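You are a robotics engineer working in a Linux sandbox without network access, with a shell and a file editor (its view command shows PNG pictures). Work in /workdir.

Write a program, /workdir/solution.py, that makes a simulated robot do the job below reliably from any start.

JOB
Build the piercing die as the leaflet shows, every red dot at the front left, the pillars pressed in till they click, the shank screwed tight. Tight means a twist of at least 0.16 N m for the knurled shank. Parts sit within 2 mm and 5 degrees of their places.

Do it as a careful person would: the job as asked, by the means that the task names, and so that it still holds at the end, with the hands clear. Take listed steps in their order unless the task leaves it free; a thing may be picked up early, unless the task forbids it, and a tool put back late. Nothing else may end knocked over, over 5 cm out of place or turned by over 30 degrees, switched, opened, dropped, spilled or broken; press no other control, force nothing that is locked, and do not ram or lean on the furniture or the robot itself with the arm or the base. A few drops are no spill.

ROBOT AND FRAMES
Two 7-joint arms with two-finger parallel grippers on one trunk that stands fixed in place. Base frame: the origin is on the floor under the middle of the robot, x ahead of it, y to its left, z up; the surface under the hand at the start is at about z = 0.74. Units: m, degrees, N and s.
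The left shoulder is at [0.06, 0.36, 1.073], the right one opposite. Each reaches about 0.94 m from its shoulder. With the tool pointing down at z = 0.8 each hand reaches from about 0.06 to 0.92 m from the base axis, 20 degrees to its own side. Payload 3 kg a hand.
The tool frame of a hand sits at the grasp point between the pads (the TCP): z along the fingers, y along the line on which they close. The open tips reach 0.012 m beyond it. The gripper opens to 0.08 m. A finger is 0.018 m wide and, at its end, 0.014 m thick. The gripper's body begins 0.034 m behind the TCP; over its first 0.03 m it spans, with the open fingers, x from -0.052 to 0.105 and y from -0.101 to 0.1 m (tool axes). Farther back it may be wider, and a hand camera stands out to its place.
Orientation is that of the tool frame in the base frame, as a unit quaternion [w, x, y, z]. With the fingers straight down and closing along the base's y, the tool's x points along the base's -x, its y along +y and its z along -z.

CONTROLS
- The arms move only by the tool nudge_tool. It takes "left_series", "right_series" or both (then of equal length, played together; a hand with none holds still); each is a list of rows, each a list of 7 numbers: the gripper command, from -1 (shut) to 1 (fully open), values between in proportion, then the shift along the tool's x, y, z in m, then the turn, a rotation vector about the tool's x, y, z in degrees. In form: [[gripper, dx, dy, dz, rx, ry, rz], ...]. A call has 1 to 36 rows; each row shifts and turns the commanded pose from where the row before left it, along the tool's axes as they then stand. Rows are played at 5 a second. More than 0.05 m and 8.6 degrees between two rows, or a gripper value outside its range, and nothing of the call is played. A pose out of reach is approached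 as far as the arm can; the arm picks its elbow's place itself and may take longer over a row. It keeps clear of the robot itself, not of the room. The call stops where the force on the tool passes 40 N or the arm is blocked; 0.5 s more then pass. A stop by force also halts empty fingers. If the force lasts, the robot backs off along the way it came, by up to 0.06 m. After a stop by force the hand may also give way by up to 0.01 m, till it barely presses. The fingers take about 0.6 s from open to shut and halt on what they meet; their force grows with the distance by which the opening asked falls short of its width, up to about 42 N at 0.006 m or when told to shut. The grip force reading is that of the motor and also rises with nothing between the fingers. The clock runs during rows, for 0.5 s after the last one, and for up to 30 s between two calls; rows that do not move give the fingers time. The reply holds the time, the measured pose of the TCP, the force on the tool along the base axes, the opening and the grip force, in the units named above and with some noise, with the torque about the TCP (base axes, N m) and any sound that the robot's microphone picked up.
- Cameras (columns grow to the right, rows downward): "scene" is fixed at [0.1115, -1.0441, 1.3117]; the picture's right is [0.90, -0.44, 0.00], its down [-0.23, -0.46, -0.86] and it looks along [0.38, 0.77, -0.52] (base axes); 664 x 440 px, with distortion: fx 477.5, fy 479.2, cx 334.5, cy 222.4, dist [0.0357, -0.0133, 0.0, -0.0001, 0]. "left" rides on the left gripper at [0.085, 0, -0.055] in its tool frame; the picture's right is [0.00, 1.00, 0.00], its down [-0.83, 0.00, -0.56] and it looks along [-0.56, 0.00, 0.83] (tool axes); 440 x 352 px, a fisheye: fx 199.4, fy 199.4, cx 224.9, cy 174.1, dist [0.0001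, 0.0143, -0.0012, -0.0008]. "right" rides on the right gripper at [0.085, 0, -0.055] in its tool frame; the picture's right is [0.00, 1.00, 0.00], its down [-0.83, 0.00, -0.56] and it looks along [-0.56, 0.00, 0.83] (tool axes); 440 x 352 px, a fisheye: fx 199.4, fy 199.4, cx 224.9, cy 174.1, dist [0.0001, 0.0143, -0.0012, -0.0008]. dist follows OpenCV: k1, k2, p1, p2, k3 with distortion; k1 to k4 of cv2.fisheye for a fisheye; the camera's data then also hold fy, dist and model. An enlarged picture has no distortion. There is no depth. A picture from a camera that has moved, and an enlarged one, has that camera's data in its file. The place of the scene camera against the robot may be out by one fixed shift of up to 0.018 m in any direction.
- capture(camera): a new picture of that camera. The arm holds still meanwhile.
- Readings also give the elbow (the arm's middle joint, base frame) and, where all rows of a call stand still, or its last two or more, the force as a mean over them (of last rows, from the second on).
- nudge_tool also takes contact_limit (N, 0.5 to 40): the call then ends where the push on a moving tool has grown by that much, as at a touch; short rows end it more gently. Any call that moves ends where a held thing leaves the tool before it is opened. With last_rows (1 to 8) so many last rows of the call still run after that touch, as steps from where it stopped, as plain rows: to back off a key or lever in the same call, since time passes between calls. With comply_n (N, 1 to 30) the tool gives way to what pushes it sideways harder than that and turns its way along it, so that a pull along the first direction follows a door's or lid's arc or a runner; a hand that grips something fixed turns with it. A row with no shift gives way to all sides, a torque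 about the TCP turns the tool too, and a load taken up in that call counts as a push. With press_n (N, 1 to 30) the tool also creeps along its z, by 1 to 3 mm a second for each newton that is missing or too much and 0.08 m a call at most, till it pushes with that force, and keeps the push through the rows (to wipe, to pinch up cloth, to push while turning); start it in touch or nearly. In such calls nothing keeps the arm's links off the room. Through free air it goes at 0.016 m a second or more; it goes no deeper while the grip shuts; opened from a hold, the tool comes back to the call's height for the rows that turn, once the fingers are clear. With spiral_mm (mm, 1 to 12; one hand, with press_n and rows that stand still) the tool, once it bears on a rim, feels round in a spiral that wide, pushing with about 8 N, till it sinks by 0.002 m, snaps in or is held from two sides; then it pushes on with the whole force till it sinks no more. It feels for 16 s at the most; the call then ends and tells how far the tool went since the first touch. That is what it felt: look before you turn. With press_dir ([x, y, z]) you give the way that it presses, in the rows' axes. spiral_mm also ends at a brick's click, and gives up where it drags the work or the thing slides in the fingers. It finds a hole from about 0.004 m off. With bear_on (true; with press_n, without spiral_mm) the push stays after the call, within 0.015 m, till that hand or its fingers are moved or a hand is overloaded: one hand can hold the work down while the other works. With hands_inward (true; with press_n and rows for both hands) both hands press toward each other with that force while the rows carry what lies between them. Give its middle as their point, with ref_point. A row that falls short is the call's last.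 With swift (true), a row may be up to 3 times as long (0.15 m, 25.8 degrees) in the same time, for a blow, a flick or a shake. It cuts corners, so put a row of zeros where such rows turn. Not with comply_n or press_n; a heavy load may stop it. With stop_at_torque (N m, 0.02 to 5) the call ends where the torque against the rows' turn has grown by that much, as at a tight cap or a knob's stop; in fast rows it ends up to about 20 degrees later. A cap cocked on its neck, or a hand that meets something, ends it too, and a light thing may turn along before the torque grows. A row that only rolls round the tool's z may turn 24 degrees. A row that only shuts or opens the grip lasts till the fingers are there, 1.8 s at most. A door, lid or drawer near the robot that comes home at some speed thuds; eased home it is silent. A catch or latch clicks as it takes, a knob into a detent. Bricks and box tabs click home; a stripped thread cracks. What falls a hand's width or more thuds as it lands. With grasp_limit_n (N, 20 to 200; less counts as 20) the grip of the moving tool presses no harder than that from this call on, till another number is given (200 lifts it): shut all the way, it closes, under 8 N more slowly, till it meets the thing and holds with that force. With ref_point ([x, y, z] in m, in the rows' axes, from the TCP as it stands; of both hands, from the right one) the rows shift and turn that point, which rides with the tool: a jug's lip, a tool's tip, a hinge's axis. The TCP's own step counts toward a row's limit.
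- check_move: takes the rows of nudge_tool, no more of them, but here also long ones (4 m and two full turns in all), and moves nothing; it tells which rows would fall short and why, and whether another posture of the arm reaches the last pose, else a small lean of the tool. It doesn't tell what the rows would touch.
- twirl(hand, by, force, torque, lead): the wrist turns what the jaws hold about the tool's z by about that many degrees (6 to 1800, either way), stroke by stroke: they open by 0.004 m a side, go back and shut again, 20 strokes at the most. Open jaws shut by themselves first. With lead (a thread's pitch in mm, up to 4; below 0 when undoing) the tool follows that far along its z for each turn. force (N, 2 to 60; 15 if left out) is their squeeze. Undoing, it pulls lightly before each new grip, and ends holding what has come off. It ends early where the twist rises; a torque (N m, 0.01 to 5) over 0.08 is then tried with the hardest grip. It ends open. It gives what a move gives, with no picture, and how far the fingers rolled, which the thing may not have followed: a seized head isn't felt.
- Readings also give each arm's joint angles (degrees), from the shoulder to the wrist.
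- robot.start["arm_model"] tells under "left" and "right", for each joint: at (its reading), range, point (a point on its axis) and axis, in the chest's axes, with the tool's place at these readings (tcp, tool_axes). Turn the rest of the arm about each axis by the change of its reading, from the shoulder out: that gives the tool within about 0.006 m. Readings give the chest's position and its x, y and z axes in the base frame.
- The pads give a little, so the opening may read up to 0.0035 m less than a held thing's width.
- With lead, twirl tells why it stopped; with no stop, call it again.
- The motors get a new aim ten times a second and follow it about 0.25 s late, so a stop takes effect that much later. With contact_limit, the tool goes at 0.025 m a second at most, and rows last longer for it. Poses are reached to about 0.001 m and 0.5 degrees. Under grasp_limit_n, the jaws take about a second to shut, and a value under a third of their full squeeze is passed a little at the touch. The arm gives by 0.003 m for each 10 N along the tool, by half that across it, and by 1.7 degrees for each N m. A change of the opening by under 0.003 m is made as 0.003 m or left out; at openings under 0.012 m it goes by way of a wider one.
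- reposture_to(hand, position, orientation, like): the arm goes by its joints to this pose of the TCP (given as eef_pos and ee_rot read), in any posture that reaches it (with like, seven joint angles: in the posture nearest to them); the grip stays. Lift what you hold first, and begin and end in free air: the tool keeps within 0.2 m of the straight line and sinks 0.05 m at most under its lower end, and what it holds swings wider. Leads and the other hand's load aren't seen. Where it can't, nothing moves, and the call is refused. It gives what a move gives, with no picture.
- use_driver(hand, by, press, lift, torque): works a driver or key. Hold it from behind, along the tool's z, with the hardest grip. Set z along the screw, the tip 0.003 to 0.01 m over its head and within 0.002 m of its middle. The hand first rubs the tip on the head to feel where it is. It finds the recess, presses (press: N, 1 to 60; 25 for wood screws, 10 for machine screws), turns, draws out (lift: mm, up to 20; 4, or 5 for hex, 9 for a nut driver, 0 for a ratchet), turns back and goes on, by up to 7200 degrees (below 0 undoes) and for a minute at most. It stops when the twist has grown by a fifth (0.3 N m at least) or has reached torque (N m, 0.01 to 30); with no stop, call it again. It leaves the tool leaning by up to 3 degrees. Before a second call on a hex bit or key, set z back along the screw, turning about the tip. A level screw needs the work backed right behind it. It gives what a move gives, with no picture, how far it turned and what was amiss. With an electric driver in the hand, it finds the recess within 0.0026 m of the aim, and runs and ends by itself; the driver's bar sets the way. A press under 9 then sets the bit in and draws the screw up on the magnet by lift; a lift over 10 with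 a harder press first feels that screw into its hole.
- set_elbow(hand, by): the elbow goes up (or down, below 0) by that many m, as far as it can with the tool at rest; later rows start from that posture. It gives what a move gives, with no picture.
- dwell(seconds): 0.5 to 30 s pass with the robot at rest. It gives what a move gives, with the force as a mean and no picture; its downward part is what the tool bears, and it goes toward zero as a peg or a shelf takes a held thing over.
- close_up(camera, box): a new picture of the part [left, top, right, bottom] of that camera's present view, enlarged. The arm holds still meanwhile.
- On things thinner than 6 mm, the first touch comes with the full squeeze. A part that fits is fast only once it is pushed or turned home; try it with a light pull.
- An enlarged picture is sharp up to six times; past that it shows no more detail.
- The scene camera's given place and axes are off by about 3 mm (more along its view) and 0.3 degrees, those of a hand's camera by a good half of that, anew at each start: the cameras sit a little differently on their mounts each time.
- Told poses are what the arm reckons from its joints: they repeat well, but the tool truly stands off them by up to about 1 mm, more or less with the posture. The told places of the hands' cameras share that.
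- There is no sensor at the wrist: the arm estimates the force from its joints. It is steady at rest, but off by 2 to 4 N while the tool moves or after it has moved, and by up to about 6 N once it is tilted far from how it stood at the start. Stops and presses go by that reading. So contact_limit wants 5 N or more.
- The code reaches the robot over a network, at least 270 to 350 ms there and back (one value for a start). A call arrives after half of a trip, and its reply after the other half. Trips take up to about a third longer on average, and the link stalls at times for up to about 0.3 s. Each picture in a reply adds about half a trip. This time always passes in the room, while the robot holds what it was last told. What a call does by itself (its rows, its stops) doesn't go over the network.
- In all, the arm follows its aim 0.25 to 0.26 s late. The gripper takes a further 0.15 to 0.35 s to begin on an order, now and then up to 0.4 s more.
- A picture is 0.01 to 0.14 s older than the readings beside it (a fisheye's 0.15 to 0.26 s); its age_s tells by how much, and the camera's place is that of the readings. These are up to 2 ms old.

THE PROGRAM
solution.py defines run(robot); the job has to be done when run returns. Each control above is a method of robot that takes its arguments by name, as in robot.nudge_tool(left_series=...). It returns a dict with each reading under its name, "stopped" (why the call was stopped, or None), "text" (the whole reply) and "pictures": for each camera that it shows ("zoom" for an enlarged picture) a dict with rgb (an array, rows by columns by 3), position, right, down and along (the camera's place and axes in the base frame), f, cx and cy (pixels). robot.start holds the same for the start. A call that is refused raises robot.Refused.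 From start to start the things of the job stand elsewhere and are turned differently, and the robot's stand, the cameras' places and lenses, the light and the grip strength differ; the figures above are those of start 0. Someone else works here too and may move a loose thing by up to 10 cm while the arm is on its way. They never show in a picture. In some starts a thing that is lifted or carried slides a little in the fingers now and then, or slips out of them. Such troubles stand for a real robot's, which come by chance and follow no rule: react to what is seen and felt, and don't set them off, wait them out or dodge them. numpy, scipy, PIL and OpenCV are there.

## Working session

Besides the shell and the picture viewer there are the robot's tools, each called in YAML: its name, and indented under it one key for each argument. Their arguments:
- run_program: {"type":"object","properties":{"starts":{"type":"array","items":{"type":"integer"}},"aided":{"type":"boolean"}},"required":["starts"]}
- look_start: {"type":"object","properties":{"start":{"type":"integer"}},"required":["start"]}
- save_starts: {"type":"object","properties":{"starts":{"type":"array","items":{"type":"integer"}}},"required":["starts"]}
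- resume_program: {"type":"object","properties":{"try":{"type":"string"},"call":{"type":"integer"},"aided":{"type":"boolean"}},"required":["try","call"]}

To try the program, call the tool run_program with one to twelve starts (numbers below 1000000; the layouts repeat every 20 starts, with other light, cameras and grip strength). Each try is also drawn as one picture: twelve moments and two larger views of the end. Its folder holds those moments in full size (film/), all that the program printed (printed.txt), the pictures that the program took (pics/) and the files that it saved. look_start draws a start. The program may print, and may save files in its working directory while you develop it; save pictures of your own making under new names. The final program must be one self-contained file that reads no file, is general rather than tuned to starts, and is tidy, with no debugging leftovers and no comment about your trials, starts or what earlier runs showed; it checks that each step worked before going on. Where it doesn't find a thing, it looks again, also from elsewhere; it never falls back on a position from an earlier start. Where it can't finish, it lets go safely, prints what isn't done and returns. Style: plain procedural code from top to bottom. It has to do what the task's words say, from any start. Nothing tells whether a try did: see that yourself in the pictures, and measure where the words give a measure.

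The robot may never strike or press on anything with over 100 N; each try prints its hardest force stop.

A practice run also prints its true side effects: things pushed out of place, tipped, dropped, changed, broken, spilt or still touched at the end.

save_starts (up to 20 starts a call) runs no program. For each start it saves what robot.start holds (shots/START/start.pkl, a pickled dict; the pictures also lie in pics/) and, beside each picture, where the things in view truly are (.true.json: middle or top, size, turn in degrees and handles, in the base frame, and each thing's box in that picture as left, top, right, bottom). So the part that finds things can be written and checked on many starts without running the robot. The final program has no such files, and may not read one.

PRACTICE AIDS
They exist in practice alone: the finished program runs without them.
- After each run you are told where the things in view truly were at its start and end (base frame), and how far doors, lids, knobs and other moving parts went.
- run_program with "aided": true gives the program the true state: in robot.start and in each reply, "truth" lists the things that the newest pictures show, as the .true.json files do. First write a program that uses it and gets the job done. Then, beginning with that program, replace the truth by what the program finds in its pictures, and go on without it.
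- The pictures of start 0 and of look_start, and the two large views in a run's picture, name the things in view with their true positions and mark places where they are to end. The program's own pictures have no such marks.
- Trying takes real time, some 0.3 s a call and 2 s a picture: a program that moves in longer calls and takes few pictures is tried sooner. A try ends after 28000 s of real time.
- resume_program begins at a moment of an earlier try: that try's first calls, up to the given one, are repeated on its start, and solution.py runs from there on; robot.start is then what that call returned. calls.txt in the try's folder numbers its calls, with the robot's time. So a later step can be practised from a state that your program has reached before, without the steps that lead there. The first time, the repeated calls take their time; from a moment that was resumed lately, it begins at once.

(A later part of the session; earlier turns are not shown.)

run_program:
  starts: [0,1,2,3,4,5,6,7,8,9]
  aided: true

```text
start 0: the program ran to its end; ended at 65 s after 42 calls; force stops 0; side effects: none; picture: runs/007_start0/film.png
truly, at the start (base frame, m): dowel middle [0.565, 0.013, 0.775], turned -90.0 degrees; stop collar middle [0.423, 0.256, 0.755], turned 135.0 degrees; pillar spring middle [0.63, -0.477, 0.756], turned -127.0 degrees; dowel middle [0.565, -0.033, 0.775], turned -90.0 degrees; stop collar middle [0.392, -0.059, 0.755], turned 1.0 degrees; pillar spring middle [0.43, -0.678, 0.756], turned 24.0 degrees; small die button middle [0.387, -0.338, 0.753], turned -46.0 degrees; small punch middle [0.598, -0.692, 0.768], turned -162.0 degrees; medium die button middle [0.342, -0.349, 0.753], turned 123.0 degrees; medium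 punch middle [0.518, -0.39, 0.768], turned 0.0 degrees; large die button middle [0.321, -0.561, 0.753], turned -2.0 degrees; large punch middle [0.322, -0.263, 0.768], turned -40.0 degrees; die block middle [0.376, -0.145, 0.748], turned -164.0 degrees; stripper plate middle [0.377, 0.058, 0.744], turned 139.0 degrees; punch plate middle [0.385, -0.494, 0.745], turned -85.0 degrees; upper die shoe middle [0.462, -0.488, 0.756], turned -90.0 degrees
truly, at the end (base frame, m): dowel middle [0.565, 0.013, 0.775], turned -90.0 degrees; stop collar middle [0.423, 0.256, 0.755], turned 135.0 degrees; pillar spring middle [0.63, -0.477, 0.756], turned -127.0 degrees; dowel middle [0.565, -0.033, 0.775], turned -90.0 degrees; stop collar middle [0.392, -0.059, 0.755], turned 1.0 degrees; pillar spring middle [0.43, -0.678, 0.756], turned 24.0 degrees; small die button middle [0.387, -0.338, 0.753], turned -46.0 degrees; small punch middle [0.598, -0.692, 0.768], turned -162.0 degrees; medium die button middle [0.342, -0.349, 0.753], turned 123.0 degrees; medium punch middle [0.518, -0.39, 0.768], turned 0.0 degrees; large die button middle [0.321, -0.561, 0.753], turned -2.0 degrees; large punch middle [0.322, -0.263, 0.768], turned -40.0 degrees; die block middle [0.376, -0.145, 0.748], turned -164.0 degrees; stripper plate middle [0.377, 0.058, 0.744], turned 139.0 degrees; punch plate middle [0.385, -0.494, 0.745], turned -85.0 degrees; upper die shoe middle [0.462, -0.488, 0.756], turned -90.0 degrees

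start 1: the program ran to its end; ended at 66 s after 42 calls; force stops 0; side effects: none; picture: runs/007_start1/film.png
truly, at the start (base frame, m): dowel middle [0.615, 0.063, 0.775], turned -90.0 degrees; stop collar middle [0.7, -0.014, 0.755], turned -149.0 degrees; pillar spring middle [0.703, -0.68, 0.756], turned 122.0 degrees; dowel middle [0.615, 0.017, 0.775], turned -90.0 degrees; stop collar middle [0.612, 0.343, 0.755], turned 58.0 degrees; pillar spring middle [0.792, -0.473, 0.756], turned 80.0 degrees; small die button middle [0.473, -0.171, 0.753], turned 93.0 degrees; small punch middle [0.681, -0.062, 0.768], turned -172.0 degrees; medium die button middle [0.37, -0.497, 0.753], turned 87.0 degrees; medium punch middle [0.676, -0.155, 0.768], turned -177.0 degrees; large die button middle [0.45, -0.215, 0.753], turned -49.0 degrees; large punch middle [0.367, -0.446, 0.768], turned 114.0 degrees; die block middle [0.546, 0.039, 0.748], turned 93.0 degrees; stripper plate middle [0.415, -0.034, 0.744], turned -98.0 degrees; punch plate middle [0.425, -0.463, 0.745], turned -92.0 degrees; upper die shoe middle [0.51, -0.425, 0.756], turned -98.0 degrees
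truly, at the end (base frame, m): dowel middle [0.615, 0.063, 0.775], turned -90.0 degrees; stop collar middle [0.7, -0.014, 0.755], turned -149.0 degrees; pillar spring middle [0.703, -0.68, 0.756], turned 122.0 degrees; dowel middle [0.615, 0.017, 0.775], turned -90.0 degrees; stop collar middle [0.612, 0.343, 0.755], turned 58.0 degrees; pillar spring middle [0.792, -0.473, 0.756], turned 80.0 degrees; small die button middle [0.473, -0.171, 0.753], turned 93.0 degrees; small punch middle [0.681, -0.062, 0.768], turned -172.0 degrees; medium die button middle [0.37, -0.497, 0.753], turned 87.0 degrees; medium punch middle [0.676, -0.155, 0.768], turned -177.0 degrees; large die button middle [0.45, -0.215, 0.753], turned -49.0 degrees; large punch middle [0.367, -0.446, 0.768], turned 114.0 degrees; die block middle [0.546, 0.039, 0.748], turned 93.0 degrees; stripper plate middle [0.415, -0.034, 0.744], turned -98.0 degrees; punch plate middle [0.425, -0.463, 0.745], turned -92.0 degrees; upper die shoe middle [0.51, -0.425, 0.756], turned -98.0 degrees

start 2: the program ran to its end; ended at 65 s after 42 calls; force stops 0; side effects: none; picture: runs/007_start2/film.png
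truly, at the start (base frame, m): dowel middle [0.615, 0.063, 0.775], turned -90.0 degrees; stop collar middle [0.499, -0.027, 0.755], turned 47.0 degrees; pillar spring middle [0.485, -0.664, 0.756], turned -176.0 degrees; dowel middle [0.615, 0.017, 0.775], turned -90.0 degrees; stop collar middle [0.555, -0.026, 0.755], turned 80.0 degrees; pillar spring middle [0.748, -0.453, 0.756], turned -142.0 degrees; small die button middle [0.722, -0.194, 0.753], turned 33.0 degrees; small punch middle [0.432, -0.229, 0.768], turned 118.0 degrees; medium die button middle [0.384, -0.177, 0.753], turned -134.0 degrees; medium punch middle [0.476, -0.249, 0.768], turned -76.0 degrees; large die button middle [0.427, 0.038, 0.753], turned 87.0 degrees; large punch middle [0.68, -0.247, 0.768], turned -153.0 degrees; die block middle [0.733, 0.096, 0.748], turned 151.0 degrees; stripper plate middle [0.518, 0.313, 0.744], turned 85.0 degrees; punch plate middle [0.402, -0.491, 0.745], turned -63.0 degrees; upper die shoe middle [0.528, -0.434, 0.756], turned -83.0 degrees
truly, at the end (base frame, m): dowel middle [0.615, 0.063, 0.775], turned -90.0 degrees; stop collar middle [0.499, -0.027, 0.755], turned 47.0 degrees; pillar spring middle [0.485, -0.664, 0.756], turned -176.0 degrees; dowel middle [0.615, 0.017, 0.775], turned -90.0 degrees; stop collar middle [0.555, -0.026, 0.755], turned 80.0 degrees; pillar spring middle [0.748, -0.453, 0.756], turned -142.0 degrees; small die button middle [0.722, -0.194, 0.753], turned 33.0 degrees; small punch middle [0.432, -0.229, 0.768], turned 118.0 degrees; medium die button middle [0.384, -0.177, 0.753], turned -134.0 degrees; medium punch middle [0.476, -0.249, 0.768], turned -76.0 degrees; large die button middle [0.427,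 0.038, 0.753], turned 87.0 degrees; large punch middle [0.68, -0.247, 0.768], turned -153.0 degrees; die block middle [0.733, 0.096, 0.748], turned 151.0 degrees; stripper plate middle [0.518, 0.313, 0.744], turned 85.0 degrees; punch plate middle [0.402, -0.491, 0.745], turned -63.0 degrees; upper die shoe middle [0.528, -0.434, 0.756], turned -83.0 degrees

start 3: the program ran to its end; ended at 70 s after 42 calls; force stops 0; side effects: none; picture: runs/007_start3/film.png
truly, at the start (base frame, m): dowel middle [0.665, -0.037, 0.775], turned -90.0 degrees; stop collar middle [0.546, 0.102, 0.755], turned 42.0 degrees; pillar spring middle [0.468, -0.465, 0.756], turned -61.0 degrees; dowel middle [0.665, -0.083, 0.775], turned -90.0 degrees; stop collar middle [0.712, 0.141, 0.755], turned -79.0 degrees; pillar spring middle [0.504, -0.399, 0.756], turned 58.0 degrees; small die button middle [0.411, -0.03, 0.753], turned -68.0 degrees; small punch middle [0.456, -0.374, 0.768], turned -13.0 degrees; medium die button middle [0.444, -0.233, 0.753], turned 52.0 degrees; medium punch middle [0.545, -0.645, 0.768], turned 128.0 degrees; large die button middle [0.469, -0.076, 0.753], turned 165.0 degrees; large punch middle [0.75, -0.391, 0.768], turned 26.0 degrees; die block middle [0.542, -0.023, 0.748], turned -111.0 degrees; stripper plate middle [0.547, 0.212, 0.744], turned -176.0 degrees; punch plate middle [0.681, -0.816, 0.745], turned 156.0 degrees; upper die shoe middle [0.798, -0.631, 0.756], turned 71.0 degrees
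truly, at the end (base frame, m): dowel middle [0.665, -0.037, 0.775], turned -90.0 degrees; stop collar middle [0.546, 0.102, 0.755], turned 42.0 degrees; pillar spring middle [0.468, -0.465, 0.756], turned -61.0 degrees; dowel middle [0.665, -0.083, 0.775], turned -90.0 degrees; stop collar middle [0.712, 0.141, 0.755], turned -79.0 degrees; pillar spring middle [0.504, -0.399, 0.756], turned 58.0 degrees; small die button middle [0.411, -0.03, 0.753], turned -68.0 degrees; small punch middle [0.456, -0.374, 0.768], turned -13.0 degrees; medium die button middle [0.444, -0.233, 0.753], turned 52.0 degrees; medium punch middle [0.545, -0.645, 0.768], turned 128.0 degrees; large die button middle [0.469, -0.076, 0.753], turned 165.0 degrees; large punch middle [0.75, -0.391, 0.768], turned 26.0 degrees; die block middle [0.542, -0.023, 0.748], turned -111.0 degrees; stripper plate middle [0.547, 0.212, 0.744], turned -176.0 degrees; punch plate middle [0.681, -0.816, 0.745], turned 156.0 degrees; upper die shoe middle [0.798, -0.631, 0.756], turned 71.0 degrees

start 4: the program ran to its end; ended at 71 s after 42 calls; force stops 0; side effects: none; picture: runs/007_start4/film.png
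truly, at the start (base frame, m): dowel middle [0.665, 0.113, 0.775], turned -90.0 degrees; stop collar middle [0.742, -0.088, 0.755], turned -105.0 degrees; pillar spring middle [0.63, -0.569, 0.756], turned 177.0 degrees; dowel middle [0.665, 0.067, 0.775], turned -90.0 degrees; stop collar middle [0.72, 0.279, 0.755], turned 29.0 degrees; pillar spring middle [0.636, -0.635, 0.756], turned 170.0 degrees; small die button middle [0.469, -0.107, 0.753], turned -35.0 degrees; small punch middle [0.61, -0.393, 0.768], turned 86.0 degrees; medium die button middle [0.76, -0.376, 0.753], turned 66.0 degrees; medium punch middle [0.652, -0.297, 0.768], turned 133.0 degrees; large die button middle [0.722, -0.295, 0.753], turned 86.0 degrees; large punch middle [0.737, -0.018, 0.768], turned 92.0 degrees; die block middle [0.483, 0.001, 0.748], turned -105.0 degrees; stripper plate middle [0.528, 0.198, 0.744], turned -84.0 degrees; punch plate middle [0.491, -0.299, 0.745], turned -83.0 degrees; upper die shoe middle [0.45, -0.552, 0.756], turned 98.0 degrees
truly, at the end (base frame, m): dowel middle [0.665, 0.113, 0.775], turned -90.0 degrees; stop collar middle [0.742, -0.088, 0.755], turned -105.0 degrees; pillar spring middle [0.63, -0.569, 0.756], turned 177.0 degrees; dowel middle [0.665, 0.067, 0.775], turned -90.0 degrees; stop collar middle [0.72, 0.279, 0.755], turned 29.0 degrees; pillar spring middle [0.636, -0.635, 0.756], turned 170.0 degrees; small die button middle [0.469, -0.107, 0.753], turned -35.0 degrees; small punch middle [0.61, -0.393, 0.768], turned 86.0 degrees; medium die button middle [0.76, -0.376, 0.753], turned 66.0 degrees; medium punch middle [0.652, -0.297, 0.768], turned 133.0 degrees; large die button middle [0.722, -0.295, 0.753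], turned 86.0 degrees; large punch middle [0.737, -0.018, 0.768], turned 92.0 degrees; die block middle [0.483, 0.001, 0.748], turned -105.0 degrees; stripper plate middle [0.528, 0.198, 0.744], turned -84.0 degrees; punch plate middle [0.491, -0.299, 0.745], turned -83.0 degrees; upper die shoe middle [0.45, -0.552, 0.756], turned 98.0 degrees

start 5: the program ran to its end; ended at 68 s after 42 calls; force stops 0; side effects: none; picture: runs/007_start5/film.png
truly, at the start (base frame, m): dowel middle [0.715, 0.013, 0.775], turned -90.0 degrees; stop collar middle [0.538, 0.076, 0.755], turned 103.0 degrees; pillar spring middle [0.683, -0.744, 0.756], turned -40.0 degrees; dowel middle [0.715, -0.033, 0.775], turned -90.0 degrees; stop collar middle [0.621, -0.086, 0.755], turned -176.0 degrees; pillar spring middle [0.531, -0.736, 0.756], turned 15.0 degrees; small die button middle [0.762, -0.377, 0.753], turned 158.0 degrees; small punch middle [0.79, -0.587, 0.768], turned -7.0 degrees; medium die button middle [0.476, -0.282, 0.753], turned 78.0 degrees; medium punch middle [0.579, -0.644, 0.768], turned -135.0 degrees; large die button middle [0.763, -0.26, 0.753], turned -18.0 degrees; large punch middle [0.487, -0.657, 0.768], turned 156.0 degrees; die block middle [0.504, 0.205, 0.748], turned -63.0 degrees; stripper plate middle [0.512, -0.096, 0.744], turned -80.0 degrees; punch plate middle [0.526, -0.48, 0.745], turned 96.0 degrees; upper die shoe middle [0.626, -0.515, 0.756], turned -97.0 degrees
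truly, at the end (base frame, m): dowel middle [0.715, 0.013, 0.775], turned -90.0 degrees; stop collar middle [0.538, 0.076, 0.755], turned 103.0 degrees; pillar spring middle [0.683, -0.744, 0.756], turned -40.0 degrees; dowel middle [0.715, -0.033, 0.775], turned -90.0 degrees; stop collar middle [0.621, -0.086, 0.755], turned -176.0 degrees; pillar spring middle [0.531, -0.736, 0.756], turned 15.0 degrees; small die button middle [0.762, -0.377, 0.753], turned 158.0 degrees; small punch middle [0.79, -0.587, 0.768], turned -7.0 degrees; medium die button middle [0.476, -0.282, 0.753], turned 78.0 degrees; medium punch middle [0.579, -0.644, 0.768], turned -135.0 degrees; large die button middle [0.763, -0.26, 0.753], turned -18.0 degrees; large punch middle [0.487, -0.657, 0.768], turned 156.0 degrees; die block middle [0.504, 0.205, 0.748], turned -63.0 degrees; stripper plate middle [0.512, -0.096, 0.744], turned -80.0 degrees; punch plate middle [0.526, -0.48, 0.745], turned 96.0 degrees; upper die shoe middle [0.626, -0.515, 0.756], turned -97.0 degrees

start 6: the program ran to its end; ended at 67 s after 42 calls; force stops 0; side effects: none; picture: runs/007_start6/film.png
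truly, at the start (base frame, m): dowel middle [0.565, -0.037, 0.775], turned -90.0 degrees; stop collar middle [0.426, -0.267, 0.755], turned 137.0 degrees; pillar spring middle [0.36, -0.346, 0.756], turned 151.0 degrees; dowel middle [0.565, -0.083, 0.775], turned -90.0 degrees; stop collar middle [0.652, 0.136, 0.755], turned 143.0 degrees; pillar spring middle [0.644, -0.72, 0.756], turned -135.0 degrees; small die button middle [0.314, -0.255, 0.753], turned -104.0 degrees; small punch middle [0.512, -0.675, 0.768], turned 32.0 degrees; medium die button middle [0.612, -0.508, 0.753], turned -85.0 degrees; medium punch middle [0.629, -0.783, 0.768], turned 102.0 degrees; large die button middle [0.342, -0.033, 0.753], turned 130.0 degrees; large punch middle [0.354, -0.747, 0.768], turned 29.0 degrees; die block middle [0.451, -0.095, 0.748], turned -16.0 degrees; stripper plate middle [0.399, 0.066, 0.744], turned 154.0 degrees; punch plate middle [0.377, -0.604, 0.745], turned 86.0 degrees; upper die shoe middle [0.474, -0.541, 0.756], turned -99.0 degrees
truly, at the end (base frame, m): dowel middle [0.565, -0.037, 0.775], turned -90.0 degrees; stop collar middle [0.426, -0.267, 0.755], turned 137.0 degrees; pillar spring middle [0.36, -0.346, 0.756], turned 151.0 degrees; dowel middle [0.565, -0.083, 0.775], turned -90.0 degrees; stop collar middle [0.652, 0.136, 0.755], turned 143.0 degrees; pillar spring middle [0.644, -0.72, 0.756], turned -135.0 degrees; small die button middle [0.314, -0.255, 0.753], turned -104.0 degrees; small punch middle [0.512, -0.675, 0.768], turned 32.0 degrees; medium die button middle [0.612, -0.508, 0.753], turned -85.0 degrees; medium punch middle [0.629, -0.783, 0.768], turned 102.0 degrees; large die button middle [0.342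, -0.033, 0.753], turned 130.0 degrees; large punch middle [0.354, -0.747, 0.768], turned 29.0 degrees; die block middle [0.451, -0.095, 0.748], turned -16.0 degrees; stripper plate middle [0.399, 0.066, 0.744], turned 154.0 degrees; punch plate middle [0.377, -0.604, 0.745], turned 86.0 degrees; upper die shoe middle [0.474, -0.541, 0.756], turned -99.0 degrees

start 7: the program ran to its end; ended at 67 s after 42 calls; force stops 0; side effects: none; picture: runs/007_start7/film.png
truly, at the start (base frame, m): dowel middle [0.715, 0.063, 0.775], turned -90.0 degrees; stop collar middle [0.553, 0.112, 0.755], turned -37.0 degrees; pillar spring middle [0.502, -0.214, 0.756], turned 81.0 degrees; dowel middle [0.715, 0.017, 0.775], turned -90.0 degrees; stop collar middle [0.847, 0.22, 0.755], turned -66.0 degrees; pillar spring middle [0.499, -0.585, 0.756], turned -145.0 degrees; small die button middle [0.79, -0.092, 0.753], turned -92.0 degrees; small punch middle [0.808, -0.171, 0.768], turned -153.0 degrees; medium die button middle [0.763, -0.237, 0.753], turned 163.0 degrees; medium punch middle [0.568, -0.75, 0.768], turned -21.0 degrees; large die button middle [0.643, -0.024, 0.753], turned -26.0 degrees; large punch middle [0.674, -0.451, 0.768], turned -13.0 degrees; die block middle [0.565, 0.22, 0.748], turned -32.0 degrees; stripper plate middle [0.513, -0.04, 0.744], turned -135.0 degrees; punch plate middle [0.523, -0.406, 0.745], turned -91.0 degrees; upper die shoe middle [0.606, -0.435, 0.756], turned -87.0 degrees
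truly, at the end (base frame, m): dowel middle [0.715, 0.063, 0.775], turned -90.0 degrees; stop collar middle [0.553, 0.112, 0.755], turned -37.0 degrees; pillar spring middle [0.502, -0.214, 0.756], turned 81.0 degrees; dowel middle [0.715, 0.017, 0.775], turned -90.0 degrees; stop collar middle [0.847, 0.22, 0.755], turned -66.0 degrees; pillar spring middle [0.499, -0.585, 0.756], turned -145.0 degrees; small die button middle [0.79, -0.092, 0.753], turned -92.0 degrees; small punch middle [0.808, -0.171, 0.768], turned -153.0 degrees; medium die button middle [0.763, -0.237, 0.753], turned 163.0 degrees; medium punch middle [0.568, -0.75, 0.768], turned -21.0 degrees; large die button middle [0.643, -0.024, 0.753], turned -26.0 degrees; large punch middle [0.674, -0.451, 0.768], turned -13.0 degrees; die block middle [0.565, 0.22, 0.748], turned -32.0 degrees; stripper plate middle [0.513, -0.04, 0.744], turned -135.0 degrees; punch plate middle [0.523, -0.406, 0.745], turned -91.0 degrees; upper die shoe middle [0.606, -0.435, 0.756], turned -87.0 degrees

start 8: the program ran to its end; ended at 67 s after 42 calls; force stops 0; side effects: none; picture: runs/007_start8/film.png
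truly, at the start (base frame, m): dowel middle [0.515, 0.163, 0.775], turned -90.0 degrees; stop collar middle [0.612, 0.122, 0.755], turned 162.0 degrees; pillar spring middle [0.262, -0.394, 0.756], turned 2.0 degrees; dowel middle [0.515, 0.117, 0.775], turned -90.0 degrees; stop collar middle [0.447, 0.099, 0.755], turned -19.0 degrees; pillar spring middle [0.503, -0.542, 0.756], turned 93.0 degrees; small die button middle [0.367, 0.032, 0.753], turned 121.0 degrees; small punch middle [0.271, -0.343, 0.768], turned -2.0 degrees; medium die button middle [0.365, -0.528, 0.753], turned 129.0 degrees; medium punch middle [0.57, -0.052, 0.768], turned 34.0 degrees; large die button middle [0.613, -0.272, 0.753], turned 176.0 degrees; large punch middle [0.263, -0.506, 0.768], turned 174.0 degrees; die block middle [0.313, -0.099, 0.748], turned -91.0 degrees; stripper plate middle [0.66, 0.311, 0.744], turned 97.0 degrees; punch plate middle [0.32, -0.34, 0.745], turned -90.0 degrees; upper die shoe middle [0.439, -0.328, 0.756], turned -94.0 degrees
truly, at the end (base frame, m): dowel middle [0.515, 0.163, 0.775], turned -90.0 degrees; stop collar middle [0.612, 0.122, 0.755], turned 162.0 degrees; pillar spring middle [0.262, -0.394, 0.756], turned 2.0 degrees; dowel middle [0.515, 0.117, 0.775], turned -90.0 degrees; stop collar middle [0.447, 0.099, 0.755], turned -19.0 degrees; pillar spring middle [0.503, -0.542, 0.756], turned 93.0 degrees; small die button middle [0.367, 0.032, 0.753], turned 121.0 degrees; small punch middle [0.271, -0.343, 0.768], turned -2.0 degrees; medium die button middle [0.365, -0.528, 0.753], turned 129.0 degrees; medium punch middle [0.57, -0.052, 0.768], turned 34.0 degrees; large die button middle [0.613, -0.272, 0.753], turned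 176.0 degrees; large punch middle [0.263, -0.506, 0.768], turned 174.0 degrees; die block middle [0.313, -0.099, 0.748], turned -91.0 degrees; stripper plate middle [0.66, 0.311, 0.744], turned 97.0 degrees; punch plate middle [0.32, -0.34, 0.745], turned -90.0 degrees; upper die shoe middle [0.439, -0.328, 0.756], turned -94.0 degrees

start 9: the program ran to its end; ended at 71 s after 42 calls; force stops 0; side effects: none; picture: runs/007_start9/film.png
truly, at the start (base frame, m): dowel middle [0.515, 0.013, 0.775], turned -90.0 degrees; stop collar middle [0.637, 0.189, 0.755], turned 39.0 degrees; pillar spring middle [0.51, -0.743, 0.756], turned 174.0 degrees; dowel middle [0.515, -0.033, 0.775], turned -90.0 degrees; stop collar middle [0.366, -0.208, 0.755], turned 99.0 degrees; pillar spring middle [0.328, -0.683, 0.756], turned 107.0 degrees; small die button middle [0.364, -0.076, 0.753], turned 168.0 degrees; small punch middle [0.564, -0.226, 0.768], turned 59.0 degrees; medium die button middle [0.294, -0.261, 0.753], turned 31.0 degrees; medium punch middle [0.59, -0.455, 0.768], turned -39.0 degrees; large die button middle [0.56, -0.377, 0.753], turned -73.0 degrees; large punch middle [0.371, -0.322, 0.768], turned 75.0 degrees; die block middle [0.333, 0.03, 0.748], turned 110.0 degrees; stripper plate middle [0.357, 0.247, 0.744], turned 103.0 degrees; punch plate middle [0.313, -0.495, 0.745], turned -101.0 degrees; upper die shoe middle [0.407, -0.484, 0.756], turned -92.0 degrees
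truly, at the end (base frame, m): dowel middle [0.515, 0.013, 0.775], turned -90.0 degrees; stop collar middle [0.637, 0.189, 0.755], turned 39.0 degrees; pillar spring middle [0.51, -0.743, 0.756], turned 174.0 degrees; dowel middle [0.515, -0.033, 0.775], turned -90.0 degrees; stop collar middle [0.366, -0.208, 0.755], turned 99.0 degrees; pillar spring middle [0.328, -0.683, 0.756], turned 107.0 degrees; small die button middle [0.364, -0.076, 0.753], turned 168.0 degrees; small punch middle [0.564, -0.226, 0.768], turned 59.0 degrees; medium die button middle [0.294, -0.261, 0.753], turned 31.0 degrees; medium punch middle [0.59, -0.455, 0.768], turned -39.0 degrees; large die button middle [0.56, -0.377, 0.753], turned -73.0 degrees; large punch middle [0.371, -0.322, 0.768], turned 75.0 degrees; die block middle [0.333, 0.03, 0.748], turned 110.0 degrees; stripper plate middle [0.357, 0.247, 0.744], turned 103.0 degrees; punch plate middle [0.313, -0.495, 0.745], turned -101.0 degrees; upper die shoe middle [0.407, -0.484, 0.756], turned -92.0 degrees
```

run_program:
  starts: [10,11,12,13,14,15,16,17,18,19]
  aided: true

```text
start 10: the program ran to its end; ended at 68 s after 42 calls; force stops 0; side effects: none; picture: runs/008_start10/film.png
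truly, at the start (base frame, m): dowel middle [0.665, 0.013, 0.775], turned -90.0 degrees; stop collar middle [0.551, 0.164, 0.755], turned -78.0 degrees; pillar spring middle [0.573, -0.791, 0.756], turned -131.0 degrees; dowel middle [0.665, -0.033, 0.775], turned -90.0 degrees; stop collar middle [0.615, 0.102, 0.755], turned 30.0 degrees; pillar spring middle [0.419, -0.571, 0.756], turned -145.0 degrees; small die button middle [0.538, -0.338, 0.753], turned -4.0 degrees; small punch middle [0.565, -0.606, 0.768], turned 128.0 degrees; medium die button middle [0.53, -0.187, 0.753], turned -127.0 degrees; medium punch middle [0.542, -0.265, 0.768], turned 30.0 degrees; large die button middle [0.726, -0.236, 0.753], turned -150.0 degrees; large punch middle [0.763, -0.284, 0.768], turned 32.0 degrees; die block middle [0.591, -0.038, 0.748], turned 107.0 degrees; stripper plate middle [0.483, 0.008, 0.744], turned -83.0 degrees; punch plate middle [0.444, -0.349, 0.745], turned -73.0 degrees; upper die shoe middle [0.562, -0.477, 0.756], turned -79.0 degrees
truly, at the end (base frame, m): dowel middle [0.665, 0.013, 0.775], turned -90.0 degrees; stop collar middle [0.551, 0.164, 0.755], turned -78.0 degrees; pillar spring middle [0.573, -0.791, 0.756], turned -131.0 degrees; dowel middle [0.665, -0.033, 0.775], turned -90.0 degrees; stop collar middle [0.615, 0.102, 0.755], turned 30.0 degrees; pillar spring middle [0.419, -0.571, 0.756], turned -145.0 degrees; small die button middle [0.538, -0.338, 0.753], turned -4.0 degrees; small punch middle [0.565, -0.606, 0.768], turned 128.0 degrees; medium die button middle [0.53, -0.187, 0.753], turned -127.0 degrees; medium punch middle [0.542, -0.265, 0.768], turned 30.0 degrees; large die button middle [0.726,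 -0.236, 0.753], turned -150.0 degrees; large punch middle [0.763, -0.284, 0.768], turned 32.0 degrees; die block middle [0.591, -0.038, 0.748], turned 107.0 degrees; stripper plate middle [0.483, 0.008, 0.744], turned -83.0 degrees; punch plate middle [0.444, -0.349, 0.745], turned -73.0 degrees; upper die shoe middle [0.562, -0.477, 0.756], turned -79.0 degrees

start 11: the program ran to its end; ended at 63 s after 42 calls; force stops 0; side effects: none; picture: runs/008_start11/film.png
truly, at the start (base frame, m): dowel middle [0.565, 0.113, 0.775], turned -90.0 degrees; stop collar middle [0.452, 0.053, 0.755], turned -72.0 degrees; pillar spring middle [0.74, -0.501, 0.756], turned -92.0 degrees; dowel middle [0.565, 0.067, 0.775], turned -90.0 degrees; stop collar middle [0.648, 0.097, 0.755], turned 23.0 degrees; pillar spring middle [0.376, -0.223, 0.756], turned -85.0 degrees; small die button middle [0.437, 0.009, 0.753], turned -8.0 degrees; small punch middle [0.637, -0.297, 0.768], turned -5.0 degrees; medium die button middle [0.643, -0.06, 0.753], turned 15.0 degrees; medium punch middle [0.416, -0.574, 0.768], turned -31.0 degrees; large die button middle [0.345, -0.104, 0.753], turned -177.0 degrees; large punch middle [0.478, -0.535, 0.768], turned 104.0 degrees; die block middle [0.669, 0.344, 0.748], turned -91.0 degrees; stripper plate middle [0.396, 0.259, 0.744], turned 71.0 degrees; punch plate middle [0.305, -0.379, 0.745], turned 92.0 degrees; upper die shoe middle [0.438, -0.364, 0.756], turned -92.0 degrees
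truly, at the end (base frame, m): dowel middle [0.565, 0.113, 0.775], turned -90.0 degrees; stop collar middle [0.452, 0.053, 0.755], turned -72.0 degrees; pillar spring middle [0.74, -0.501, 0.756], turned -92.0 degrees; dowel middle [0.565, 0.067, 0.775], turned -90.0 degrees; stop collar middle [0.648, 0.097, 0.755], turned 23.0 degrees; pillar spring middle [0.376, -0.223, 0.756], turned -85.0 degrees; small die button middle [0.437, 0.009, 0.753], turned -8.0 degrees; small punch middle [0.637, -0.297, 0.768], turned -5.0 degrees; medium die button middle [0.643, -0.06, 0.753], turned 15.0 degrees; medium punch middle [0.416, -0.574, 0.768], turned -31.0 degrees; large die button middle [0.345, -0.104, 0.753], turned -177.0 degrees; large punch middle [0.478, -0.535, 0.768], turned 104.0 degrees; die block middle [0.669, 0.344, 0.748], turned -91.0 degrees; stripper plate middle [0.396, 0.259, 0.744], turned 71.0 degrees; punch plate middle [0.305, -0.379, 0.745], turned 92.0 degrees; upper die shoe middle [0.438, -0.364, 0.756], turned -92.0 degrees

start 12: the program ran to its end; ended at 70 s after 42 calls; force stops 0; side effects: none; picture: runs/008_start12/film.png
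truly, at the start (base frame, m): dowel middle [0.715, 0.063, 0.775], turned -90.0 degrees; stop collar middle [0.642, -0.021, 0.755], turned -122.0 degrees; pillar spring middle [0.808, -0.643, 0.756], turned -130.0 degrees; dowel middle [0.715, 0.017, 0.775], turned -90.0 degrees; stop collar middle [0.816, 0.203, 0.755], turned 84.0 degrees; pillar spring middle [0.564, -0.27, 0.756], turned -148.0 degrees; small die button middle [0.469, -0.114, 0.753], turned -137.0 degrees; small punch middle [0.833, -0.238, 0.768], turned 8.0 degrees; medium die button middle [0.48, -0.324, 0.753], turned 54.0 degrees; medium punch middle [0.593, -0.22, 0.768], turned -89.0 degrees; large die button middle [0.794, -0.03, 0.753], turned 161.0 degrees; large punch middle [0.787, -0.466, 0.768], turned 118.0 degrees; die block middle [0.561, -0.121, 0.748], turned 102.0 degrees; stripper plate middle [0.669, 0.328, 0.744], turned -167.0 degrees; punch plate middle [0.519, -0.469, 0.745], turned -99.0 degrees; upper die shoe middle [0.613, -0.574, 0.756], turned -97.0 degrees
truly, at the end (base frame, m): dowel middle [0.715, 0.063, 0.775], turned -90.0 degrees; stop collar middle [0.642, -0.021, 0.755], turned -122.0 degrees; pillar spring middle [0.808, -0.643, 0.756], turned -130.0 degrees; dowel middle [0.715, 0.017, 0.775], turned -90.0 degrees; stop collar middle [0.816, 0.203, 0.755], turned 84.0 degrees; pillar spring middle [0.564, -0.27, 0.756], turned -148.0 degrees; small die button middle [0.469, -0.114, 0.753], turned -137.0 degrees; small punch middle [0.833, -0.238, 0.768], turned 8.0 degrees; medium die button middle [0.48, -0.324, 0.753], turned 54.0 degrees; medium punch middle [0.593, -0.22, 0.768], turned -89.0 degrees; large die button middle [0.794, -0.03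, 0.753], turned 161.0 degrees; large punch middle [0.787, -0.466, 0.768], turned 118.0 degrees; die block middle [0.561, -0.121, 0.748], turned 102.0 degrees; stripper plate middle [0.669, 0.328, 0.744], turned -167.0 degrees; punch plate middle [0.519, -0.469, 0.745], turned -99.0 degrees; upper die shoe middle [0.613, -0.574, 0.756], turned -97.0 degrees

start 13: the program ran to its end; ended at 68 s after 42 calls; force stops 0; side effects: none; picture: runs/008_start13/film.png
truly, at the start (base frame, m): dowel middle [0.565, -0.037, 0.775], turned -90.0 degrees; stop collar middle [0.654, 0.105, 0.755], turned -12.0 degrees; pillar spring middle [0.655, -0.518, 0.756], turned -122.0 degrees; dowel middle [0.565, -0.083, 0.775], turned -90.0 degrees; stop collar middle [0.493, 0.132, 0.755], turned -146.0 degrees; pillar spring middle [0.31, -0.418, 0.756], turned 91.0 degrees; small die button middle [0.428, -0.312, 0.753], turned -47.0 degrees; small punch middle [0.536, -0.749, 0.768], turned -132.0 degrees; medium die button middle [0.412, -0.391, 0.753], turned 40.0 degrees; medium punch middle [0.645, -0.368, 0.768], turned 141.0 degrees; large die button middle [0.655, -0.031, 0.753], turned 17.0 degrees; large punch middle [0.395, -0.754, 0.768], turned -53.0 degrees; die block middle [0.37, 0.165, 0.748], turned 158.0 degrees; stripper plate middle [0.412, -0.05, 0.744], turned 100.0 degrees; punch plate middle [0.363, -0.561, 0.745], turned -97.0 degrees; upper die shoe middle [0.483, -0.547, 0.756], turned -83.0 degrees
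truly, at the end (base frame, m): dowel middle [0.565, -0.037, 0.775], turned -90.0 degrees; stop collar middle [0.654, 0.105, 0.755], turned -12.0 degrees; pillar spring middle [0.655, -0.518, 0.756], turned -122.0 degrees; dowel middle [0.565, -0.083, 0.775], turned -90.0 degrees; stop collar middle [0.493, 0.132, 0.755], turned -146.0 degrees; pillar spring middle [0.31, -0.418, 0.756], turned 91.0 degrees; small die button middle [0.428, -0.312, 0.753], turned -47.0 degrees; small punch middle [0.536, -0.749, 0.768], turned -132.0 degrees; medium die button middle [0.412, -0.391, 0.753], turned 40.0 degrees; medium punch middle [0.645, -0.368, 0.768], turned 141.0 degrees; large die button middle [0.655, -0.031, 0.753], turned 17.0 degrees; large punch middle [0.395, -0.754, 0.768], turned -53.0 degrees; die block middle [0.37, 0.165, 0.748], turned 158.0 degrees; stripper plate middle [0.412, -0.05, 0.744], turned 100.0 degrees; punch plate middle [0.363, -0.561, 0.745], turned -97.0 degrees; upper die shoe middle [0.483, -0.547, 0.756], turned -83.0 degrees

start 14: the program ran to its end; ended at 67 s after 42 calls; force stops 0; side effects: none; picture: runs/008_start14/film.png
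truly, at the start (base frame, m): dowel middle [0.665, 0.113, 0.775], turned -90.0 degrees; stop collar middle [0.446, 0.276, 0.755], turned 57.0 degrees; pillar spring middle [0.449, -0.456, 0.756], turned -84.0 degrees; dowel middle [0.665, 0.067, 0.775], turned -90.0 degrees; stop collar middle [0.586, 0.234, 0.755], turned -60.0 degrees; pillar spring middle [0.488, -0.549, 0.756], turned 98.0 degrees; small die button middle [0.744, -0.066, 0.753], turned -139.0 degrees; small punch middle [0.664, -0.587, 0.768], turned -134.0 degrees; medium die button middle [0.494, -0.449, 0.753], turned -173.0 degrees; medium punch middle [0.711, -0.556, 0.768], turned 138.0 degrees; large die button middle [0.418, -0.331, 0.753], turned 0.0 degrees; large punch middle [0.596, -0.572, 0.768], turned 34.0 degrees; die block middle [0.568, 0.127, 0.748], turned -76.0 degrees; stripper plate middle [0.459, 0.087, 0.744], turned 89.0 degrees; punch plate middle [0.486, -0.281, 0.745], turned -92.0 degrees; upper die shoe middle [0.576, -0.393, 0.756], turned -101.0 degrees
truly, at the end (base frame, m): dowel middle [0.665, 0.113, 0.775], turned -90.0 degrees; stop collar middle [0.446, 0.276, 0.755], turned 57.0 degrees; pillar spring middle [0.449, -0.456, 0.756], turned -84.0 degrees; dowel middle [0.665, 0.067, 0.775], turned -90.0 degrees; stop collar middle [0.586, 0.234, 0.755], turned -60.0 degrees; pillar spring middle [0.488, -0.549, 0.756], turned 98.0 degrees; small die button middle [0.744, -0.066, 0.753], turned -139.0 degrees; small punch middle [0.664, -0.587, 0.768], turned -134.0 degrees; medium die button middle [0.494, -0.449, 0.753], turned -173.0 degrees; medium punch middle [0.711, -0.556, 0.768], turned 138.0 degrees; large die button middle [0.418, -0.331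, 0.753], turned 0.0 degrees; large punch middle [0.596, -0.572, 0.768], turned 34.0 degrees; die block middle [0.568, 0.127, 0.748], turned -76.0 degrees; stripper plate middle [0.459, 0.087, 0.744], turned 89.0 degrees; punch plate middle [0.486, -0.281, 0.745], turned -92.0 degrees; upper die shoe middle [0.576, -0.393, 0.756], turned -101.0 degrees

start 15: the program ran to its end; ended at 67 s after 42 calls; force stops 0; side effects: none; picture: runs/008_start15/film.png
truly, at the start (base frame, m): dowel middle [0.615, 0.113, 0.775], turned -90.0 degrees; stop collar middle [0.68, 0.039, 0.755], turned 91.0 degrees; pillar spring middle [0.565, -0.627, 0.756], turned -60.0 degrees; dowel middle [0.615, 0.067, 0.775], turned -90.0 degrees; stop collar middle [0.456, 0.212, 0.755], turned -172.0 degrees; pillar spring middle [0.559, -0.292, 0.756], turned -14.0 degrees; small die button middle [0.51, 0.022, 0.753], turned 21.0 degrees; small punch middle [0.655, -0.261, 0.768], turned -7.0 degrees; medium die button middle [0.683, -0.367, 0.753], turned 119.0 degrees; medium punch middle [0.661, -0.485, 0.768], turned -170.0 degrees; large die button middle [0.669, -0.12, 0.753], turned 67.0 degrees; large punch middle [0.768, -0.501, 0.768], turned 21.0 degrees; die block middle [0.455, 0.33, 0.748], turned 23.0 degrees; stripper plate middle [0.44, 0.121, 0.744], turned 157.0 degrees; punch plate middle [0.406, -0.228, 0.745], turned 78.0 degrees; upper die shoe middle [0.515, -0.425, 0.756], turned 80.0 degrees
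truly, at the end (base frame, m): dowel middle [0.615, 0.113, 0.775], turned -90.0 degrees; stop collar middle [0.68, 0.039, 0.755], turned 91.0 degrees; pillar spring middle [0.565, -0.627, 0.756], turned -60.0 degrees; dowel middle [0.615, 0.067, 0.775], turned -90.0 degrees; stop collar middle [0.456, 0.212, 0.755], turned -172.0 degrees; pillar spring middle [0.559, -0.292, 0.756], turned -14.0 degrees; small die button middle [0.51, 0.022, 0.753], turned 21.0 degrees; small punch middle [0.655, -0.261, 0.768], turned -7.0 degrees; medium die button middle [0.683, -0.367, 0.753], turned 119.0 degrees; medium punch middle [0.661, -0.485, 0.768], turned -170.0 degrees; large die button middle [0.669, -0.12, 0.753], turned 67.0 degrees; large punch middle [0.768, -0.501, 0.768], turned 21.0 degrees; die block middle [0.455, 0.33, 0.748], turned 23.0 degrees; stripper plate middle [0.44, 0.121, 0.744], turned 157.0 degrees; punch plate middle [0.406, -0.228, 0.745], turned 78.0 degrees; upper die shoe middle [0.515, -0.425, 0.756], turned 80.0 degrees

start 16: the program ran to its end; ended at 71 s after 42 calls; force stops 0; side effects: none; picture: runs/008_start16/film.png
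truly, at the start (base frame, m): dowel middle [0.565, 0.163, 0.775], turned -90.0 degrees; stop collar middle [0.33, -0.046, 0.755], turned 170.0 degrees; pillar spring middle [0.375, -0.517, 0.756], turned 29.0 degrees; dowel middle [0.565, 0.117, 0.775], turned -90.0 degrees; stop collar middle [0.643, 0.077, 0.755], turned 141.0 degrees; pillar spring middle [0.442, -0.535, 0.756], turned 55.0 degrees; small die button middle [0.396, 0.109, 0.753], turned -84.0 degrees; small punch middle [0.523, -0.237, 0.768], turned 174.0 degrees; medium die button middle [0.423, -0.212, 0.753], turned -20.0 degrees; medium punch middle [0.606, -0.441, 0.768], turned -137.0 degrees; large die button middle [0.399, -0.141, 0.753], turned -7.0 degrees; large punch middle [0.62, -0.24, 0.768], turned -13.0 degrees; die block middle [0.618, 0.401, 0.748], turned 166.0 degrees; stripper plate middle [0.436, 0.256, 0.744], turned -135.0 degrees; punch plate middle [0.358, -0.378, 0.745], turned -103.0 degrees; upper die shoe middle [0.472, -0.366, 0.756], turned -85.0 degrees
truly, at the end (base frame, m): dowel middle [0.565, 0.163, 0.775], turned -90.0 degrees; stop collar middle [0.33, -0.046, 0.755], turned 170.0 degrees; pillar spring middle [0.375, -0.517, 0.756], turned 29.0 degrees; dowel middle [0.565, 0.117, 0.775], turned -90.0 degrees; stop collar middle [0.643, 0.077, 0.755], turned 141.0 degrees; pillar spring middle [0.442, -0.535, 0.756], turned 55.0 degrees; small die button middle [0.396, 0.109, 0.753], turned -84.0 degrees; small punch middle [0.523, -0.237, 0.768], turned 174.0 degrees; medium die button middle [0.423, -0.212, 0.753], turned -20.0 degrees; medium punch middle [0.606, -0.441, 0.768], turned -137.0 degrees; large die button middle [0.399, -0.141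, 0.753], turned -7.0 degrees; large punch middle [0.62, -0.24, 0.768], turned -13.0 degrees; die block middle [0.618, 0.401, 0.748], turned 166.0 degrees; stripper plate middle [0.436, 0.256, 0.744], turned -135.0 degrees; punch plate middle [0.358, -0.378, 0.745], turned -103.0 degrees; upper die shoe middle [0.472, -0.366, 0.756], turned -85.0 degrees
right 0.6049999999999999 -0.39 None [-0.2 -2.   0.4] [  6.8   6.  -10.4 110.9   0.7  73.1  -3.8] [ -2.9602   6.0165  -0.041  110.8023  -0.5386  73.1737  -2.7912]

start 17: the program ran to its end; ended at 67 s after 42 calls; force stops 0; side effects: none; picture: runs/008_start17/film.png
truly, at the start (base frame, m): dowel middle [0.615, 0.163, 0.775], turned -90.0 degrees; stop collar middle [0.691, 0.203, 0.755], turned 145.0 degrees; pillar spring middle [0.685, -0.564, 0.756], turned 67.0 degrees; dowel middle [0.615, 0.117, 0.775], turned -90.0 degrees; stop collar middle [0.753, 0.339, 0.755], turned 22.0 degrees; pillar spring middle [0.762, -0.433, 0.756], turned -140.0 degrees; small die button middle [0.716, 0.075, 0.753], turned 93.0 degrees; small punch middle [0.669, -0.18, 0.768], turned 129.0 degrees; medium die button middle [0.374, -0.022, 0.753], turned -29.0 degrees; medium punch middle [0.696, -0.232, 0.768], turned -92.0 degrees; large die button middle [0.482, -0.004, 0.753], turned 111.0 degrees; large punch middle [0.687, -0.442, 0.768], turned 25.0 degrees; die block middle [0.526, 0.099, 0.748], turned 47.0 degrees; stripper plate middle [0.528, 0.278, 0.744], turned -93.0 degrees; punch plate middle [0.442, -0.284, 0.745], turned 171.0 degrees; upper die shoe middle [0.461, -0.581, 0.756], turned 53.0 degrees
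truly, at the end (base frame, m): dowel middle [0.615, 0.163, 0.775], turned -90.0 degrees; stop collar middle [0.691, 0.203, 0.755], turned 145.0 degrees; pillar spring middle [0.685, -0.564, 0.756], turned 67.0 degrees; dowel middle [0.615, 0.117, 0.775], turned -90.0 degrees; stop collar middle [0.753, 0.339, 0.755], turned 22.0 degrees; pillar spring middle [0.762, -0.433, 0.756], turned -140.0 degrees; small die button middle [0.716, 0.075, 0.753], turned 93.0 degrees; small punch middle [0.669, -0.18, 0.768], turned 129.0 degrees; medium die button middle [0.374, -0.022, 0.753], turned -29.0 degrees; medium punch middle [0.696, -0.232, 0.768], turned -92.0 degrees; large die button middle [0.482, -0.004, 0.753], turned 111.0 degrees; large punch middle [0.687, -0.442, 0.768], turned 25.0 degrees; die block middle [0.526, 0.099, 0.748], turned 47.0 degrees; stripper plate middle [0.528, 0.278, 0.744], turned -93.0 degrees; punch plate middle [0.442, -0.284, 0.745], turned 171.0 degrees; upper die shoe middle [0.461, -0.581, 0.756], turned 53.0 degrees

start 18: the program ran to its end; ended at 64 s after 42 calls; force stops 0; side effects: none; picture: runs/008_start18/film.png
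truly, at the start (base frame, m): dowel middle [0.615, 0.013, 0.775], turned -90.0 degrees; stop collar middle [0.433, -0.189, 0.755], turned 16.0 degrees; pillar spring middle [0.401, -0.693, 0.756], turned -170.0 degrees; dowel middle [0.615, -0.033, 0.775], turned -90.0 degrees; stop collar middle [0.692, -0.104, 0.755], turned -106.0 degrees; pillar spring middle [0.413, -0.577, 0.756], turned 97.0 degrees; small die button middle [0.513, -0.064, 0.753], turned 13.0 degrees; small punch middle [0.678, -0.382, 0.768], turned 72.0 degrees; medium die button middle [0.427, -0.251, 0.753], turned 109.0 degrees; medium punch middle [0.736, -0.699, 0.768], turned -131.0 degrees; large die button middle [0.349, -0.356, 0.753], turned 118.0 degrees; large punch middle [0.659, -0.267, 0.768], turned 161.0 degrees; die block middle [0.801, 0.091, 0.748], turned -109.0 degrees; stripper plate middle [0.481, 0.12, 0.744], turned 81.0 degrees; punch plate middle [0.405, -0.403, 0.745], turned 90.0 degrees; upper die shoe middle [0.518, -0.482, 0.756], turned -91.0 degrees
truly, at the end (base frame, m): dowel middle [0.615, 0.013, 0.775], turned -90.0 degrees; stop collar middle [0.433, -0.189, 0.755], turned 16.0 degrees; pillar spring middle [0.401, -0.693, 0.756], turned -170.0 degrees; dowel middle [0.615, -0.033, 0.775], turned -90.0 degrees; stop collar middle [0.692, -0.104, 0.755], turned -106.0 degrees; pillar spring middle [0.413, -0.577, 0.756], turned 97.0 degrees; small die button middle [0.513, -0.064, 0.753], turned 13.0 degrees; small punch middle [0.678, -0.382, 0.768], turned 72.0 degrees; medium die button middle [0.427, -0.251, 0.753], turned 109.0 degrees; medium punch middle [0.736, -0.699, 0.768], turned -131.0 degrees; large die button middle [0.349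, -0.356, 0.753], turned 118.0 degrees; large punch middle [0.659, -0.267, 0.768], turned 161.0 degrees; die block middle [0.801, 0.091, 0.748], turned -109.0 degrees; stripper plate middle [0.481, 0.12, 0.744], turned 81.0 degrees; punch plate middle [0.405, -0.403, 0.745], turned 90.0 degrees; upper die shoe middle [0.518, -0.482, 0.756], turned -91.0 degrees

start 19: the program ran to its end; ended at 63 s after 42 calls; force stops 0; side effects: none; picture: runs/008_start19/film.png
truly, at the start (base frame, m): dowel middle [0.515, 0.013, 0.775], turned -90.0 degrees; stop collar middle [0.583, -0.078, 0.755], turned -28.0 degrees; pillar spring middle [0.632, -0.693, 0.756], turned -140.0 degrees; dowel middle [0.515, -0.033, 0.775], turned -90.0 degrees; stop collar middle [0.548, 0.252, 0.755], turned 174.0 degrees; pillar spring middle [0.502, -0.693, 0.756], turned -138.0 degrees; small die button middle [0.429, -0.098, 0.753], turned 175.0 degrees; small punch middle [0.582, -0.321, 0.768], turned 88.0 degrees; medium die button middle [0.263, -0.582, 0.753], turned -154.0 degrees; medium punch middle [0.616, -0.529, 0.768], turned 172.0 degrees; large die button middle [0.277, -0.097, 0.753], turned -48.0 degrees; large punch middle [0.306, -0.188, 0.768], turned 94.0 degrees; die block middle [0.594, -0.204, 0.748], turned -98.0 degrees; stripper plate middle [0.399, 0.057, 0.744], turned -57.0 degrees; punch plate middle [0.315, -0.439, 0.745], turned -89.0 degrees; upper die shoe middle [0.411, -0.496, 0.756], turned -104.0 degrees
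truly, at the end (base frame, m): dowel middle [0.515, 0.013, 0.775], turned -90.0 degrees; stop collar middle [0.583, -0.078, 0.755], turned -28.0 degrees; pillar spring middle [0.632, -0.693, 0.756], turned -140.0 degrees; dowel middle [0.515, -0.033, 0.775], turned -90.0 degrees; stop collar middle [0.548, 0.252, 0.755], turned 174.0 degrees; pillar spring middle [0.502, -0.693, 0.756], turned -138.0 degrees; small die button middle [0.429, -0.098, 0.753], turned 175.0 degrees; small punch middle [0.582, -0.321, 0.768], turned 88.0 degrees; medium die button middle [0.263, -0.582, 0.753], turned -154.0 degrees; medium punch middle [0.616, -0.529, 0.768], turned 172.0 degrees; large die button middle [0.277, -0.097, 0.753], turned -48.0 degrees; large punch middle [0.306, -0.188, 0.768], turned 94.0 degrees; die block middle [0.594, -0.204, 0.748], turned -98.0 degrees; stripper plate middle [0.399, 0.057, 0.744], turned -57.0 degrees; punch plate middle [0.315, -0.439, 0.745], turned -89.0 degrees; upper die shoe middle [0.411, -0.496, 0.756], turned -104.0 degrees
```

```bash
cd /workdir; ls runs; cat runs/0{07,08}*/printed.txt | head; du -sh runs; df -h /workdir
```

```text
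002_start0
003_start0
004_start0
005_start0
006_start7
007_start0
007_start1
007_start2
007_start3
007_start4
007_start5
007_start6
007_start7
007_start8
007_start9
008_start10
008_start11
008_start12
008_start13
008_start14
008_start15
008_start16
008_start17
008_start18
008_start19
right 0.6049999999999999 -0.39 None [-0.2 -2.   0.4] [  6.8   6.  -10.4 110.9   0.7  73.1  -3.8] [ -2.9602   6.0165  -0.041  110.8023  -0.5386  73.1737  -2.7912]
354M	runs
Filesystem      Size  Used Avail Use% Mounted on
/dev/vda        252G  1.8G   80G   3% /
```

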